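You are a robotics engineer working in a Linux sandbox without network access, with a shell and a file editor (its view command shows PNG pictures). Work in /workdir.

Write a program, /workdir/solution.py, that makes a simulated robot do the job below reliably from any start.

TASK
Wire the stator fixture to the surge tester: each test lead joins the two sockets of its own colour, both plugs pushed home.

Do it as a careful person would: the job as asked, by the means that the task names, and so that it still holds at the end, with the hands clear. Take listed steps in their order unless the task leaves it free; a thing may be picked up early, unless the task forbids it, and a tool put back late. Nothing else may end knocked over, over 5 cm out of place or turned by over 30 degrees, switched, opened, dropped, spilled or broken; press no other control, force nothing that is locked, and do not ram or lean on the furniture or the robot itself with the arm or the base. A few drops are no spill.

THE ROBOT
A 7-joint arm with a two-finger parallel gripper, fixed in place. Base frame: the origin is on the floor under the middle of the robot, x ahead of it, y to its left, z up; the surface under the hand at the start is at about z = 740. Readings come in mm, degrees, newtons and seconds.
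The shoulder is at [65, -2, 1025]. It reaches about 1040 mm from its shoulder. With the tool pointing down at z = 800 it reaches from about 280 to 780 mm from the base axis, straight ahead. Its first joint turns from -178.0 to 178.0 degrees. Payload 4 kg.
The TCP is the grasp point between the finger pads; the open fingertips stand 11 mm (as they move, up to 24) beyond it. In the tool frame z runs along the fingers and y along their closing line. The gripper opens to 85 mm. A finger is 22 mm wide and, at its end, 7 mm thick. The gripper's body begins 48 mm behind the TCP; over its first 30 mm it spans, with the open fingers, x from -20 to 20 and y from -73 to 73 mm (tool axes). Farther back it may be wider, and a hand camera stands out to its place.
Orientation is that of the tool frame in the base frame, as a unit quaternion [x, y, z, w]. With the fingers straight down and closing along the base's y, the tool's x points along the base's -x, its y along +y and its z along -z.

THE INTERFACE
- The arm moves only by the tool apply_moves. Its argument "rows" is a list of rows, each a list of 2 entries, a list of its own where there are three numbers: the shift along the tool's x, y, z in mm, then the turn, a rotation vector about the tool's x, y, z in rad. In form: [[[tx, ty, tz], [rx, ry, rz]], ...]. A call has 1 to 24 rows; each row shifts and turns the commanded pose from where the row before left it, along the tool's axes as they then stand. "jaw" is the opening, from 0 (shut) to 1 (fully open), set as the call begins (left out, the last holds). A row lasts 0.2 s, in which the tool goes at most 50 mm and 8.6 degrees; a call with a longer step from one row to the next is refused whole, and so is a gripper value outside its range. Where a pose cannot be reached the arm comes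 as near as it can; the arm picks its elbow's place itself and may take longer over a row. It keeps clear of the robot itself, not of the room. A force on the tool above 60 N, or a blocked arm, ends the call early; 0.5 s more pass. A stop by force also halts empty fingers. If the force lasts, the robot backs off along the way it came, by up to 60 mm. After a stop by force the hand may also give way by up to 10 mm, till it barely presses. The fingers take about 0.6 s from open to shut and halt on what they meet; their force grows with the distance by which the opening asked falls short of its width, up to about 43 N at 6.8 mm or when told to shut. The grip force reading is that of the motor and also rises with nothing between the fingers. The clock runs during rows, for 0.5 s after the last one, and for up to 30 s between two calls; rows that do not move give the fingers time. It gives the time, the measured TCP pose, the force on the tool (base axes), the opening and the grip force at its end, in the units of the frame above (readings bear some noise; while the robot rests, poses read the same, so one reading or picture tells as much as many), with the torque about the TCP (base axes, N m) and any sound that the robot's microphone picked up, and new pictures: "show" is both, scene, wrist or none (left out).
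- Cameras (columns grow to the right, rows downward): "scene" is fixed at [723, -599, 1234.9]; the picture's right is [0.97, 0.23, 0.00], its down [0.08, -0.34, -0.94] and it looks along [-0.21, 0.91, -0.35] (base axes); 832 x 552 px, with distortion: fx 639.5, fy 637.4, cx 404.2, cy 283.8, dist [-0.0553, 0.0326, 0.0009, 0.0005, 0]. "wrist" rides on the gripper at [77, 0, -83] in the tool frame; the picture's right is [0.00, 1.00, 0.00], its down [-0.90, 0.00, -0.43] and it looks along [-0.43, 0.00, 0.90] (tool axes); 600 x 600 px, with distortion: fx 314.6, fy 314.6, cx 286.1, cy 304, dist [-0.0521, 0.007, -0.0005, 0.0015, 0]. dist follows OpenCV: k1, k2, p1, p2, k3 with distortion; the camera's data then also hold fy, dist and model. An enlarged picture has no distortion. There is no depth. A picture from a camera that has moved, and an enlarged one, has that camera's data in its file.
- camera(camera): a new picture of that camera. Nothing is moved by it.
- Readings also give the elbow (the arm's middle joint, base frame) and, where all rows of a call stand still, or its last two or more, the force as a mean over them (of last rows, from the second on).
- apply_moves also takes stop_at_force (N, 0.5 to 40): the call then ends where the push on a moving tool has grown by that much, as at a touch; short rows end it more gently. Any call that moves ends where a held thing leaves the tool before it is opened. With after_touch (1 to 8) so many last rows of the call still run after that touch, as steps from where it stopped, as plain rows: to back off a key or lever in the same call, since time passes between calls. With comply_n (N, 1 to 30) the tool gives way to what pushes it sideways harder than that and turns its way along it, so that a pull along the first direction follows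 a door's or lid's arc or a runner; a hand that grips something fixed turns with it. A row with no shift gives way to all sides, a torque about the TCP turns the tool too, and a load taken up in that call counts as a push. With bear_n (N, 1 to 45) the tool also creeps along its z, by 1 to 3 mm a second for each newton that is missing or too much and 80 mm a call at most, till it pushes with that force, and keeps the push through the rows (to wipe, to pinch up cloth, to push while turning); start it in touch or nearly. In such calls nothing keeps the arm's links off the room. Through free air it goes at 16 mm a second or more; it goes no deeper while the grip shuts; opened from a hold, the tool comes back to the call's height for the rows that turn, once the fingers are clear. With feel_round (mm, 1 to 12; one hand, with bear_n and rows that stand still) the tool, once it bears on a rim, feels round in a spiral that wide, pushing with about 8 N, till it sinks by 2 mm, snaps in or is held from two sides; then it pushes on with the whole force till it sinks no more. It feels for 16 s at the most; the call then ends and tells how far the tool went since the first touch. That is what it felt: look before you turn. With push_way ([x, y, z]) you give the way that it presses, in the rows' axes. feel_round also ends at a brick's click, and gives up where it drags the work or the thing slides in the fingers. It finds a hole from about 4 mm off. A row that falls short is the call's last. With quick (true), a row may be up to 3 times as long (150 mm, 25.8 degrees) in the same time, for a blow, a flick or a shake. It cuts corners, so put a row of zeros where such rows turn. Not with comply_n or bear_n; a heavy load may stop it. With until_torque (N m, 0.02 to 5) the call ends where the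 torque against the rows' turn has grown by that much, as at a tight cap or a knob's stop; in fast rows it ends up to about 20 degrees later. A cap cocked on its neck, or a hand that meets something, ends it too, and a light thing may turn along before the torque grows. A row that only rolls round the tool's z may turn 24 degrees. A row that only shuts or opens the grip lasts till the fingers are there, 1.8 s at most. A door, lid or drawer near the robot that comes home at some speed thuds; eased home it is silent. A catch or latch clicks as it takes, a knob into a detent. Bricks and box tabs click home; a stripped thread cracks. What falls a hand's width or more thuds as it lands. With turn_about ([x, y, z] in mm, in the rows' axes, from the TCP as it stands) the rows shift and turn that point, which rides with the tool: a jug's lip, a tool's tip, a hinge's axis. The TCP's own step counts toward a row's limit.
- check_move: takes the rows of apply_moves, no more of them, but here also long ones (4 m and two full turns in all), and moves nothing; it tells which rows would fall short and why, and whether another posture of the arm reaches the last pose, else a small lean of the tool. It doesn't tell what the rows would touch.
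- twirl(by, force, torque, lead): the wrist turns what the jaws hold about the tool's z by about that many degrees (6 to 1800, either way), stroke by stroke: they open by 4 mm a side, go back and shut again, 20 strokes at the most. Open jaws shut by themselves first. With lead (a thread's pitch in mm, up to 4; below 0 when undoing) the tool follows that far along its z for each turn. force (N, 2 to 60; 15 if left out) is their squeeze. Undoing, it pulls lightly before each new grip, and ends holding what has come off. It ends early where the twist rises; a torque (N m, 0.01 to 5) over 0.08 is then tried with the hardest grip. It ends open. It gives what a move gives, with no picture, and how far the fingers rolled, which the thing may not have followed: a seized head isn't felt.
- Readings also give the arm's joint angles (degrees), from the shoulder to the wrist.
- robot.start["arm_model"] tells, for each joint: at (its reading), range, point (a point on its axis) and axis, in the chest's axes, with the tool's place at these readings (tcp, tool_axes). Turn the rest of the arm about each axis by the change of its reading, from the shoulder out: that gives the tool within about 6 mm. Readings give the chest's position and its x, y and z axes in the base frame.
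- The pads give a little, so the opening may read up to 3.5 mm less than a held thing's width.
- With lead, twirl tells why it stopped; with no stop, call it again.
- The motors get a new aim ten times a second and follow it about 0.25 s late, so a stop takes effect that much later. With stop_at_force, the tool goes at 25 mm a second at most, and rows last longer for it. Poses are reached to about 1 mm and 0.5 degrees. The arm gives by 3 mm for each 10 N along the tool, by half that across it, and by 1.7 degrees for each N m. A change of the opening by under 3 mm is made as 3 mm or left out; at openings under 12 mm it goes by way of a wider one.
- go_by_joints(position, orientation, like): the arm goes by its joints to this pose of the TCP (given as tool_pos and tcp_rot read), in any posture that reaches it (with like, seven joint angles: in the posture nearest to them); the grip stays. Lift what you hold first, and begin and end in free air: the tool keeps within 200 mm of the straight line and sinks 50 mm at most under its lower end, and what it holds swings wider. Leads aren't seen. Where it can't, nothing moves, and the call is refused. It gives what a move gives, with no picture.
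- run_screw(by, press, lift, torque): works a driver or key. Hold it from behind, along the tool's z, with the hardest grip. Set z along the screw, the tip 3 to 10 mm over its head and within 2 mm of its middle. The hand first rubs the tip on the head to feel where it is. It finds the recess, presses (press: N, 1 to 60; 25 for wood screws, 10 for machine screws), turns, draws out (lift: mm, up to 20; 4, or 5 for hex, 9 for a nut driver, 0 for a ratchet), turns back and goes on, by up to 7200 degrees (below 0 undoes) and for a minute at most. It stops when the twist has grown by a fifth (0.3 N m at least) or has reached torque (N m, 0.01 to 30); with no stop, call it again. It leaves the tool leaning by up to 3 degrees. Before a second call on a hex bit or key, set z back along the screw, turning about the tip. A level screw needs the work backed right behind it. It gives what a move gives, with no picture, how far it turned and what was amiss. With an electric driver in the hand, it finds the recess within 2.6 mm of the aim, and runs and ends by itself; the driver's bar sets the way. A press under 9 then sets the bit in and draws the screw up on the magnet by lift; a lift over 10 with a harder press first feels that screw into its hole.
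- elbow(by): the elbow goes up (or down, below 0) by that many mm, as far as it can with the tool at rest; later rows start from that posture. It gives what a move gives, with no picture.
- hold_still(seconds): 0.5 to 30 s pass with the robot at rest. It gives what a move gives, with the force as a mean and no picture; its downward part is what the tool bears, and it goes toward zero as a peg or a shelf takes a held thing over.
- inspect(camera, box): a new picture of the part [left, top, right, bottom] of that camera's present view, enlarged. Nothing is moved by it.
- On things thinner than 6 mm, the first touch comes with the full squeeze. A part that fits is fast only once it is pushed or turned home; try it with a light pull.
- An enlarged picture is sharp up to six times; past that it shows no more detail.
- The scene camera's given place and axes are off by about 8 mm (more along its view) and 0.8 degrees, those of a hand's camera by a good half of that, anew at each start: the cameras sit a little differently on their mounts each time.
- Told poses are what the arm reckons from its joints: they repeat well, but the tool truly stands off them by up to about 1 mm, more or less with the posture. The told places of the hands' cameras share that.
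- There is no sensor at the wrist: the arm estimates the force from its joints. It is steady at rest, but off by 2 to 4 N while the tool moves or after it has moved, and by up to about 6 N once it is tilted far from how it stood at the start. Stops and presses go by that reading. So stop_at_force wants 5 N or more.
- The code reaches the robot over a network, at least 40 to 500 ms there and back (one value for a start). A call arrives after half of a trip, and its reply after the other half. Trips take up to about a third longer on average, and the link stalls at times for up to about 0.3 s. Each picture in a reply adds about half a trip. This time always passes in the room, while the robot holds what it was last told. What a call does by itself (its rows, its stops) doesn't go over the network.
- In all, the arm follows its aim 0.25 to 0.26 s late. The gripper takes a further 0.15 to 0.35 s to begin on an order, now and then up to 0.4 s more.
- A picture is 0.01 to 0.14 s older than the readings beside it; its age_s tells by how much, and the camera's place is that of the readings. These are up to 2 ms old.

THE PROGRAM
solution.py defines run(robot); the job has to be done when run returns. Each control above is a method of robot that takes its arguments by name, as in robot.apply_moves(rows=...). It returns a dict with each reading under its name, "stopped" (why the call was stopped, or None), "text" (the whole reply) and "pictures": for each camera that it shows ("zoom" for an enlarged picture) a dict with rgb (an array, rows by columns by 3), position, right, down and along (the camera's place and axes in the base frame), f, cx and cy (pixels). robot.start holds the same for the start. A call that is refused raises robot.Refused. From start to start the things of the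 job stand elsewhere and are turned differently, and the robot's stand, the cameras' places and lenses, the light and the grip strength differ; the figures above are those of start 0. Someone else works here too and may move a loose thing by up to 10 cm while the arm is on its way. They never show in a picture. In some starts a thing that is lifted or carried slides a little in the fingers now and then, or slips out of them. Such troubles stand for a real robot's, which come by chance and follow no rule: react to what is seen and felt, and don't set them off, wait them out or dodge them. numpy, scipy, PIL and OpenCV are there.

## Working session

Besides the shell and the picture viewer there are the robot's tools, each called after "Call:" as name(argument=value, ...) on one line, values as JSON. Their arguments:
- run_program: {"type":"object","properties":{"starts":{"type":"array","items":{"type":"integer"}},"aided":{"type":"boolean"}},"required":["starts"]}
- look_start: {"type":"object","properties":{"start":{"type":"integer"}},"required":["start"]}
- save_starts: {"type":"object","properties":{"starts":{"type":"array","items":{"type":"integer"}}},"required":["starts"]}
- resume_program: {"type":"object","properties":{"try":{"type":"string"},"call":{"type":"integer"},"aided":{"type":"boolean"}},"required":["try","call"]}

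Start 0 reads:
time_s: 0.0
tool_pos: [255.5, 382.1, 1084.7]
tcp_rot: [0.0, 1.0, 0.0, 0.0]
contact_force: [0.0, 0.0, 0.0]
ft_torque: [0.0, 0.0, 0.0]
finger_gap: 85.2
grip_force: 0.1
joint angles: [63.0, 16.1, 0.4, 80.2, -0.1, 83.6, 117.4]
elbow: [118.0, 102.0, 1429.0]
chest position: [0.1, -0.0, 1024.9]
chest axes: [[1.0, 0.0, 0.0], [0.0, 1.0, 0.0], [0.0, 0.0, 1.0]]
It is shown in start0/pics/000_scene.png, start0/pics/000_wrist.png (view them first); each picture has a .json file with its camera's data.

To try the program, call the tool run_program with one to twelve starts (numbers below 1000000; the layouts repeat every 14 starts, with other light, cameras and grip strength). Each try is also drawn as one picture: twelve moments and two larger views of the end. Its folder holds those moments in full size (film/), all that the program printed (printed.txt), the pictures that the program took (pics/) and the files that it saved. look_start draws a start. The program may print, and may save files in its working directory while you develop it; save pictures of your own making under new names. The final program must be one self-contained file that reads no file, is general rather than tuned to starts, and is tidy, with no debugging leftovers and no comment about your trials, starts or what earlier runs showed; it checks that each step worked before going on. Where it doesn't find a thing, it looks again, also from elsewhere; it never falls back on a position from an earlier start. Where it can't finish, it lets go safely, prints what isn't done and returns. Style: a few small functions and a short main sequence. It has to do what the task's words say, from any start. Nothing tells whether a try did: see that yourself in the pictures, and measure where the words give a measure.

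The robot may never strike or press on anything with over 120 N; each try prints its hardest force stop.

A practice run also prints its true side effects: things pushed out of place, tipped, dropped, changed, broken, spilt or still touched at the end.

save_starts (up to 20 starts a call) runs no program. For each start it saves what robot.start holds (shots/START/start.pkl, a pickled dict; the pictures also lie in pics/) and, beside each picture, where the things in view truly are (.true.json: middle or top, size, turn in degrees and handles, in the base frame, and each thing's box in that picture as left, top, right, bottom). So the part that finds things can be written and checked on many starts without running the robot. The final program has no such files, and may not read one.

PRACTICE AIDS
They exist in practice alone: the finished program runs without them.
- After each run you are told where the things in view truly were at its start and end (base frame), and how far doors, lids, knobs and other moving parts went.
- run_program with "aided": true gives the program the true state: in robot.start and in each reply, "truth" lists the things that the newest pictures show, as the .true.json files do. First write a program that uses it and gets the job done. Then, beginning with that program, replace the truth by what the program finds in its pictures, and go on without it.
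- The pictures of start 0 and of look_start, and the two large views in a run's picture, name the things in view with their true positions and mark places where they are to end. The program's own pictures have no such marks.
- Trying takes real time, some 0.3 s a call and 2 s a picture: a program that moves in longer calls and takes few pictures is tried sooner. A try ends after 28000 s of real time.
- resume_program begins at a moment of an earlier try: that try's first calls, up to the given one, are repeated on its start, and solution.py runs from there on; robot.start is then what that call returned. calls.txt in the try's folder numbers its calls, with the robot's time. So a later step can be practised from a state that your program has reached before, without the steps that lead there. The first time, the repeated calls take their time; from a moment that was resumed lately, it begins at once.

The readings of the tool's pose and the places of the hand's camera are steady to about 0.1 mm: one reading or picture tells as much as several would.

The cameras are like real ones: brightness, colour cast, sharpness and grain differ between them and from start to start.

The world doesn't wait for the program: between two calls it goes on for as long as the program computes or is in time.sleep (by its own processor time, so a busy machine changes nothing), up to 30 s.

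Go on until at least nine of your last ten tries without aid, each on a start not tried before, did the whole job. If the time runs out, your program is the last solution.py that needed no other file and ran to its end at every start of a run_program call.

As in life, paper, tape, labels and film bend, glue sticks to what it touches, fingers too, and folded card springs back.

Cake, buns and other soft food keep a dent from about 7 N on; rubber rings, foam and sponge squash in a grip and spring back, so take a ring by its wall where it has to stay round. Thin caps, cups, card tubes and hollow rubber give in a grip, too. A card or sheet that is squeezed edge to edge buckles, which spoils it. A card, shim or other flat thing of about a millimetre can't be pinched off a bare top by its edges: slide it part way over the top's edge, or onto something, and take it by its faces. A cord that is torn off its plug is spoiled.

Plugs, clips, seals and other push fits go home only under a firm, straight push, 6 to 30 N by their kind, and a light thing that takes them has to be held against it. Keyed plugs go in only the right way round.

```bash
cd /workdir && ls -laR . | head -50 && cat start0/pics/*.json; nproc; python3 -V; pip list 2>/dev/null
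```

```text
.:
total 16
drwxr-xr-x  4 agent agent 4096 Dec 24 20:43 .
drwxr-xr-x 22 root  root  4096 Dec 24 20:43 ..
drwxr-xr-x  2 agent agent 4096 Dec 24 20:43 pics
drwxr-xr-x  3 agent agent 4096 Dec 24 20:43 start0

./pics:
total 8
drwxr-xr-x 2 agent agent 4096 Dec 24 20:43 .
drwxr-xr-x 4 agent agent 4096 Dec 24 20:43 ..

./start0:
total 12
drwxr-xr-x 3 agent agent 4096 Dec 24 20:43 .
drwxr-xr-x 4 agent agent 4096 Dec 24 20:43 ..
drwxr-xr-x 2 agent agent 4096 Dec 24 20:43 pics

./start0/pics:
total 1172
drwxr-xr-x 2 agent agent   4096 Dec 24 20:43 .
drwxr-xr-x 3 agent agent   4096 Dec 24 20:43 ..
-rw-r--r-- 1 agent agent    273 Jan  1  1970 000_scene.json
-rw-r--r-- 1 agent agent 694104 Jan  1  1970 000_scene.png
-rw-r--r-- 1 agent agent    272 Jan  1  1970 000_wrist.json
-rw-r--r-- 1 agent agent 487323 Jan  1  1970 000_wrist.png
{"position": [723.0, -599.0, 1234.9], "right": [0.9736, 0.2283, 0.0], "down": [0.0794, -0.3386, -0.9376], "along": [-0.214, 0.9128, -0.3478], "f": 639.5, "cx": 404.2, "cy": 283.8, "fy": 637.4, "dist": [-0.0553, 0.0326, 0.0009, 0.0005, 0], "model": "radial", "age_s": 0.068}{"position": [178.5, 381.4, 1168.3], "right": [0.0006, 1.0, 0.0002], "down": [0.9028, -0.0007, 0.4301], "along": [0.4301, -0.0001, -0.9028], "f": 314.6, "cx": 286.1, "cy": 304.0, "fy": 314.6, "dist": [-0.0521, 0.007, -0.0005, 0.0015, 0], "model": "radial", "age_s": 0.053}2
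Python 3.13.15
```

View /workdir/start0/pics/000_scene.png

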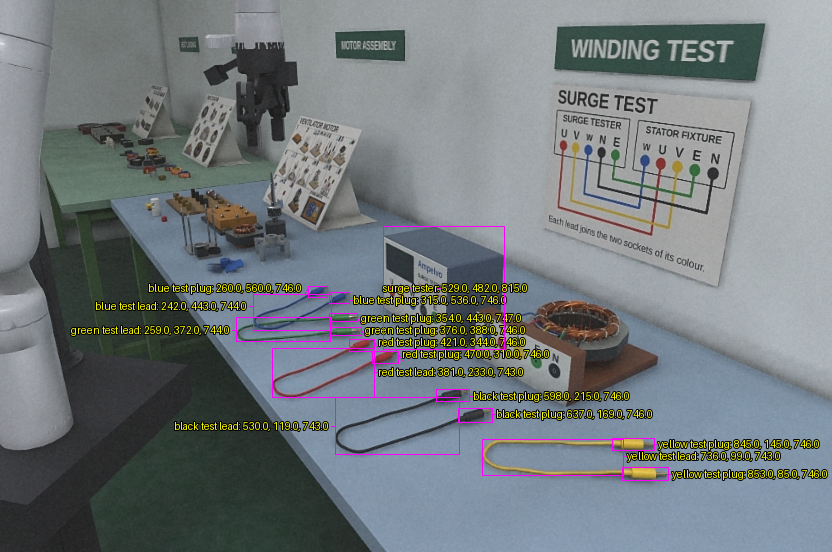

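View /workdir/start0/pics/000_wrist.png

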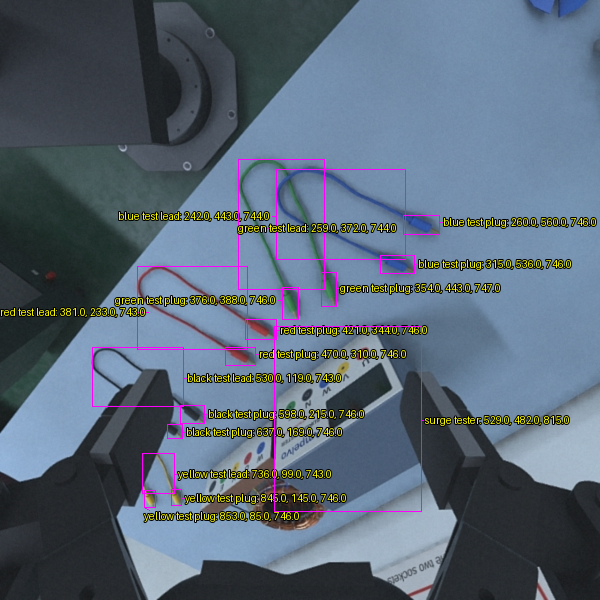

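Call:
save_starts(starts=[0,1,2,3,4,5,6,7,8,9,10,11,12,13])

```text
shots/0: start.pkl, pics/000_scene.true.json, pics/000_wrist.true.json
shots/1: start.pkl, pics/000_scene.true.json, pics/000_wrist.true.json
shots/2: start.pkl, pics/000_scene.true.json, pics/000_wrist.true.json
shots/3: start.pkl, pics/000_scene.true.json, pics/000_wrist.true.json
shots/4: start.pkl, pics/000_scene.true.json, pics/000_wrist.true.json
shots/5: start.pkl, pics/000_scene.true.json, pics/000_wrist.true.json
shots/6: start.pkl, pics/000_scene.true.json, pics/000_wrist.true.json
shots/7: start.pkl, pics/000_scene.true.json, pics/000_wrist.true.json
shots/8: start.pkl, pics/000_scene.true.json, pics/000_wrist.true.json
shots/9: start.pkl, pics/000_scene.true.json, pics/000_wrist.true.json
shots/10: start.pkl, pics/000_scene.true.json, pics/000_wrist.true.json
shots/11: start.pkl, pics/000_scene.true.json, pics/000_wrist.true.json
shots/12: start.pkl, pics/000_scene.true.json, pics/000_wrist.true.json
shots/13: start.pkl, pics/000_scene.true.json, pics/000_wrist.true.json
```

```bash
cd /workdir && ls shots/0 shots/0/pics && cat shots/0/pics/000_scene.true.json && python3 -c "
import pickle
d=pickle.load(open('shots/0/start.pkl','rb'))
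for k,v in d.items():
    if k!='pictures': print(k,':',v)
for k,v in d['pictures'].items():
    print(k,{a:(b if a!='rgb' else b.shape) for a,b in v.items()})
import cv2,scipy,numpy;print(cv2.__version__,scipy.__version__,numpy.__version__)
"
```

```text
shots/0:
pics
start.pkl

shots/0/pics:
000_scene.json
000_scene.png
000_scene.true.json
000_wrist.json
000_wrist.png
000_wrist.true.json
{"time_s": 0.0, "things": [{"name": "blue test lead", "centre": [242.0, 443.0, 744.0], "corners": [[235.0, 372.0, 744.0], [306.0, 513.0, 746.0], [251.0, 537.0, 746.0], [196.0, 395.0, 747.0]], "top_z": 747.0, "box": [253, 294, 331, 330]}, {"name": "blue test plug", "centre": [260.0, 560.0, 746.0], "size": [13.0, 13.0, 54.0], "yaw": -23.0, "tilt": 90, "foot_top_z": [739.0, 754.0], "box": [308, 286, 327, 297]}, {"name": "blue test plug", "centre": [315.0, 536.0, 746.0], "size": [13.0, 13.0, 54.0], "yaw": -23.0, "tilt": 90, "foot_top_z": [739.0, 754.0], "box": [329, 292, 349, 303]}, {"name": "green test lead", "centre": [259.0, 372.0, 744.0], "corners": [[353.0, 378.0, 746.0], [331.0, 433.0, 747.0], [187.0, 368.0, 742.0], [208.0, 323.0, 742.0]], "top_z": 747.0, "box": [236, 317, 330, 341]}, {"name": "green test plug", "centre": [354.0, 443.0, 747.0], "size": [13.0, 13.0, 54.0], "yaw": -68.0, "tilt": 89, "foot_top_z": [739.0, 754.0], "box": [329, 313, 357, 321]}, {"name": "green test plug", "centre": [376.0, 388.0, 746.0], "size": [13.0, 13.0, 54.0], "yaw": -68.0, "tilt": 90, "foot_top_z": [740.0, 753.0], "box": [330, 327, 361, 335]}, {"name": "red test lead", "centre": [381.0, 233.0, 743.0], "corners": [[361.0, 164.0, 742.0], [456.0, 289.0, 746.0], [407.0, 323.0, 746.0], [323.0, 194.0, 742.0]], "top_z": 746.0, "box": [272, 348, 374, 397]}, {"name": "red test plug", "centre": [421.0, 344.0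, 746.0], "size": [13.0, 13.0, 54.0], "yaw": -34.0, "tilt": 90, "foot_top_z": [740.0, 753.0], "box": [349, 339, 374, 351]}, {"name": "red test plug", "centre": [470.0, 310.0, 746.0], "size": [13.0, 13.0, 54.0], "yaw": -34.0, "tilt": 90, "foot_top_z": [740.0, 753.0], "box": [372, 351, 398, 363]}, {"name": "black test lead", "centre": [530.0, 119.0, 743.0], "corners": [[618.0, 153.0, 746.0], [579.0, 199.0, 746.0], [463.0, 92.0, 742.0], [497.0, 56.0, 742.0]], "top_z": 746.0, "box": [335, 397, 459, 454]}, {"name": "black test plug", "centre": [598.0, 215.0, 746.0], "size": [13.0, 13.0, 54.0], "yaw": -50.0, "tilt": 90, "foot_top_z": [740.0, 753.0], "box": [436, 389, 469, 401]}, {"name": "black test plug", "centre": [637.0, 169.0, 746.0], "size": [13.0, 13.0, 54.0], "yaw": -50.0, "tilt": 90, "foot_top_z": [740.0, 753.0], "box": [458, 408, 492, 422]}, {"name": "yellow test lead", "centre": [736.0, 99.0, 743.0], "corners": [[828.0, 82.0, 746.0], [820.0, 141.0, 746.0], [666.0, 112.0, 742.0], [671.0, 67.0, 742.0]], "top_z": 746.0, "box": [482, 439, 623, 475]}, {"name": "yellow test plug", "centre": [845.0, 145.0, 746.0], "size": [13.0, 13.0, 54.0], "yaw": -82.0, "tilt": 90, "foot_top_z": [740.0, 753.0], "box": [612, 438, 654, 450]}, {"name": "yellow test plug", "centre": [853.0, 85.0, 746.0], "size": [13.0, 13.0, 54.0], "yaw": -82.0, "tilt": 90, "foot_top_z": [740.0, 753.0], "box": [622, 467, 668, 480]}, {"name": "surge tester", "centre": [529.0, 482.0, 815.0], "size": [210.0, 120.0, 150.0], "yaw": -45.0, "tilt": 0, "foot_top_z": [740.0, 890.0], "box": [383, 226, 504, 349]}]}stopped : None
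text : time_s: 0.0
tool_pos: [255.5, 382.1, 1084.7]
tcp_rot: [0.0, 1.0, 0.0, 0.0]
contact_force: [0.0, 0.0, 0.0]
ft_torque: [0.0, 0.0, 0.0]
finger_gap: 85.2
grip_force: 0.1
joint angles: [63.0, 16.1, 0.4, 80.2, -0.1, 83.6, 117.4]
elbow: [118.0, 102.0, 1429.0]
chest position: [0.1, -0.0, 1024.9]
chest axes: [[1.0, 0.0, 0.0], [0.0, 1.0, 0.0], [0.0, 0.0, 1.0]]
time_s : 0.0
tool_pos : [255.5, 382.1, 1084.7]
tcp_rot : [0.0, 1.0, 0.0, 0.0]
contact_force : [0.0, 0.0, 0.0]
ft_torque : [0.0, 0.0, 0.0]
finger_gap : 85.2
grip_force : 0.1
joint angles : [63.0, 16.1, 0.4, 80.2, -0.1, 83.6, 117.4]
elbow : [118.0, 102.0, 1429.0]
chest position : [0.1, -0.0, 1024.9]
chest axes : [[1.0, 0.0, 0.0], [0.0, 1.0, 0.0], [0.0, 0.0, 1.0]]
arm_model : {'at': [63.05, 16.12, 0.43, 80.24, -0.13, 83.63, 117.41], 'range': [[-175.0, 175.0], [-126.0, 126.0], [-175.0, 175.0], [2.0, 145.0], [-175.0, 175.0], [-117.0, 117.0], [-175.0, 175.0]], 'point': [[60.0, 0.0, -128.4], [64.8, -2.4, 0.0], [97.0, 46.7, 202.1], [117.8, 101.8, 404.2], [207.4, 288.6, 381.1], [255.7, 382.2, 369.4], [255.5, 382.3, 201.9]], 'axis': [[0.0, 0.0, 1.0], [-0.8914, 0.4533, 0.0], [-0.1259, -0.2475, -0.9607], [-0.8881, 0.4597, -0.0021], [-0.4571, -0.8825, 0.1108], [-0.8879, 0.46, 0.0001], [0.0001, -0.0002, 1.0]], 'slides': [False, False, False, False, False, False, False], 'tcp': [255.5, 382.3, 59.9], 'tool_axes': [[-1.0, -0.0005, 0.0001], [-0.0005, 1.0, 0.0002], [-0.0001, 0.0002, -1.0]]}
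scene {'position': array([ 723. , -599. , 1234.9]), 'right': array([0.9736, 0.2283, 0.    ]), 'down': array([ 0.0794, -0.3386, -0.9376]), 'along': array([-0.214 ,  0.9128, -0.3478]), 'f': 639.5, 'cx': 404.2, 'cy': 283.8, 'fy': 637.4, 'dist': array([-0.0553,  0.0326,  0.0009,  0.0005,  0.    ]), 'model': 'radial', 'age_s': 0.068, 'rgb': (552, 832, 3)}
wrist {'position': array([ 178.5,  381.4, 1168.3]), 'right': array([6.e-04, 1.e+00, 2.e-04]), 'down': array([ 9.028e-01, -7.000e-04,  4.301e-01]), 'along': array([ 4.301e-01, -1.000e-04, -9.028e-01]), 'f': 314.6, 'cx': 286.1, 'cy': 304.0, 'fy': 314.6, 'dist': array([-0.0521,  0.007 , -0.0005,  0.0015,  0.    ]), 'model': 'radial', 'age_s': 0.053, 'rgb': (600, 600, 3)}
4.12.0 1.16.1 2.3.5
```

```bash
cd /workdir && mkdir -p v && python3 -c "
import cv2,numpy as np
for g in range(0,14,4):
    ims=[cv2.imread(f'shots/{i}/pics/000_scene.png') for i in range(g,min(g+4,14))]
    while len(ims)<4: ims.append(ims[0]*0)
    cv2.imwrite(f'v/sc{g}.png',np.vstack([np.hstack(ims[:2]),np.hstack(ims[2:])]))
ims=[cv2.imread(f'shots/{i}/pics/000_wrist.png') for i in range(14)]
ims+= [ims[0]*0]
cv2.imwrite('v/wr.png',cv2.resize(np.vstack([np.hstack(ims[i:i+5]) for i in (0,5,10)]),None,fx=.66,fy=.66,interpolation=cv2.INTER_AREA))
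"
```

```text
(no output)
```

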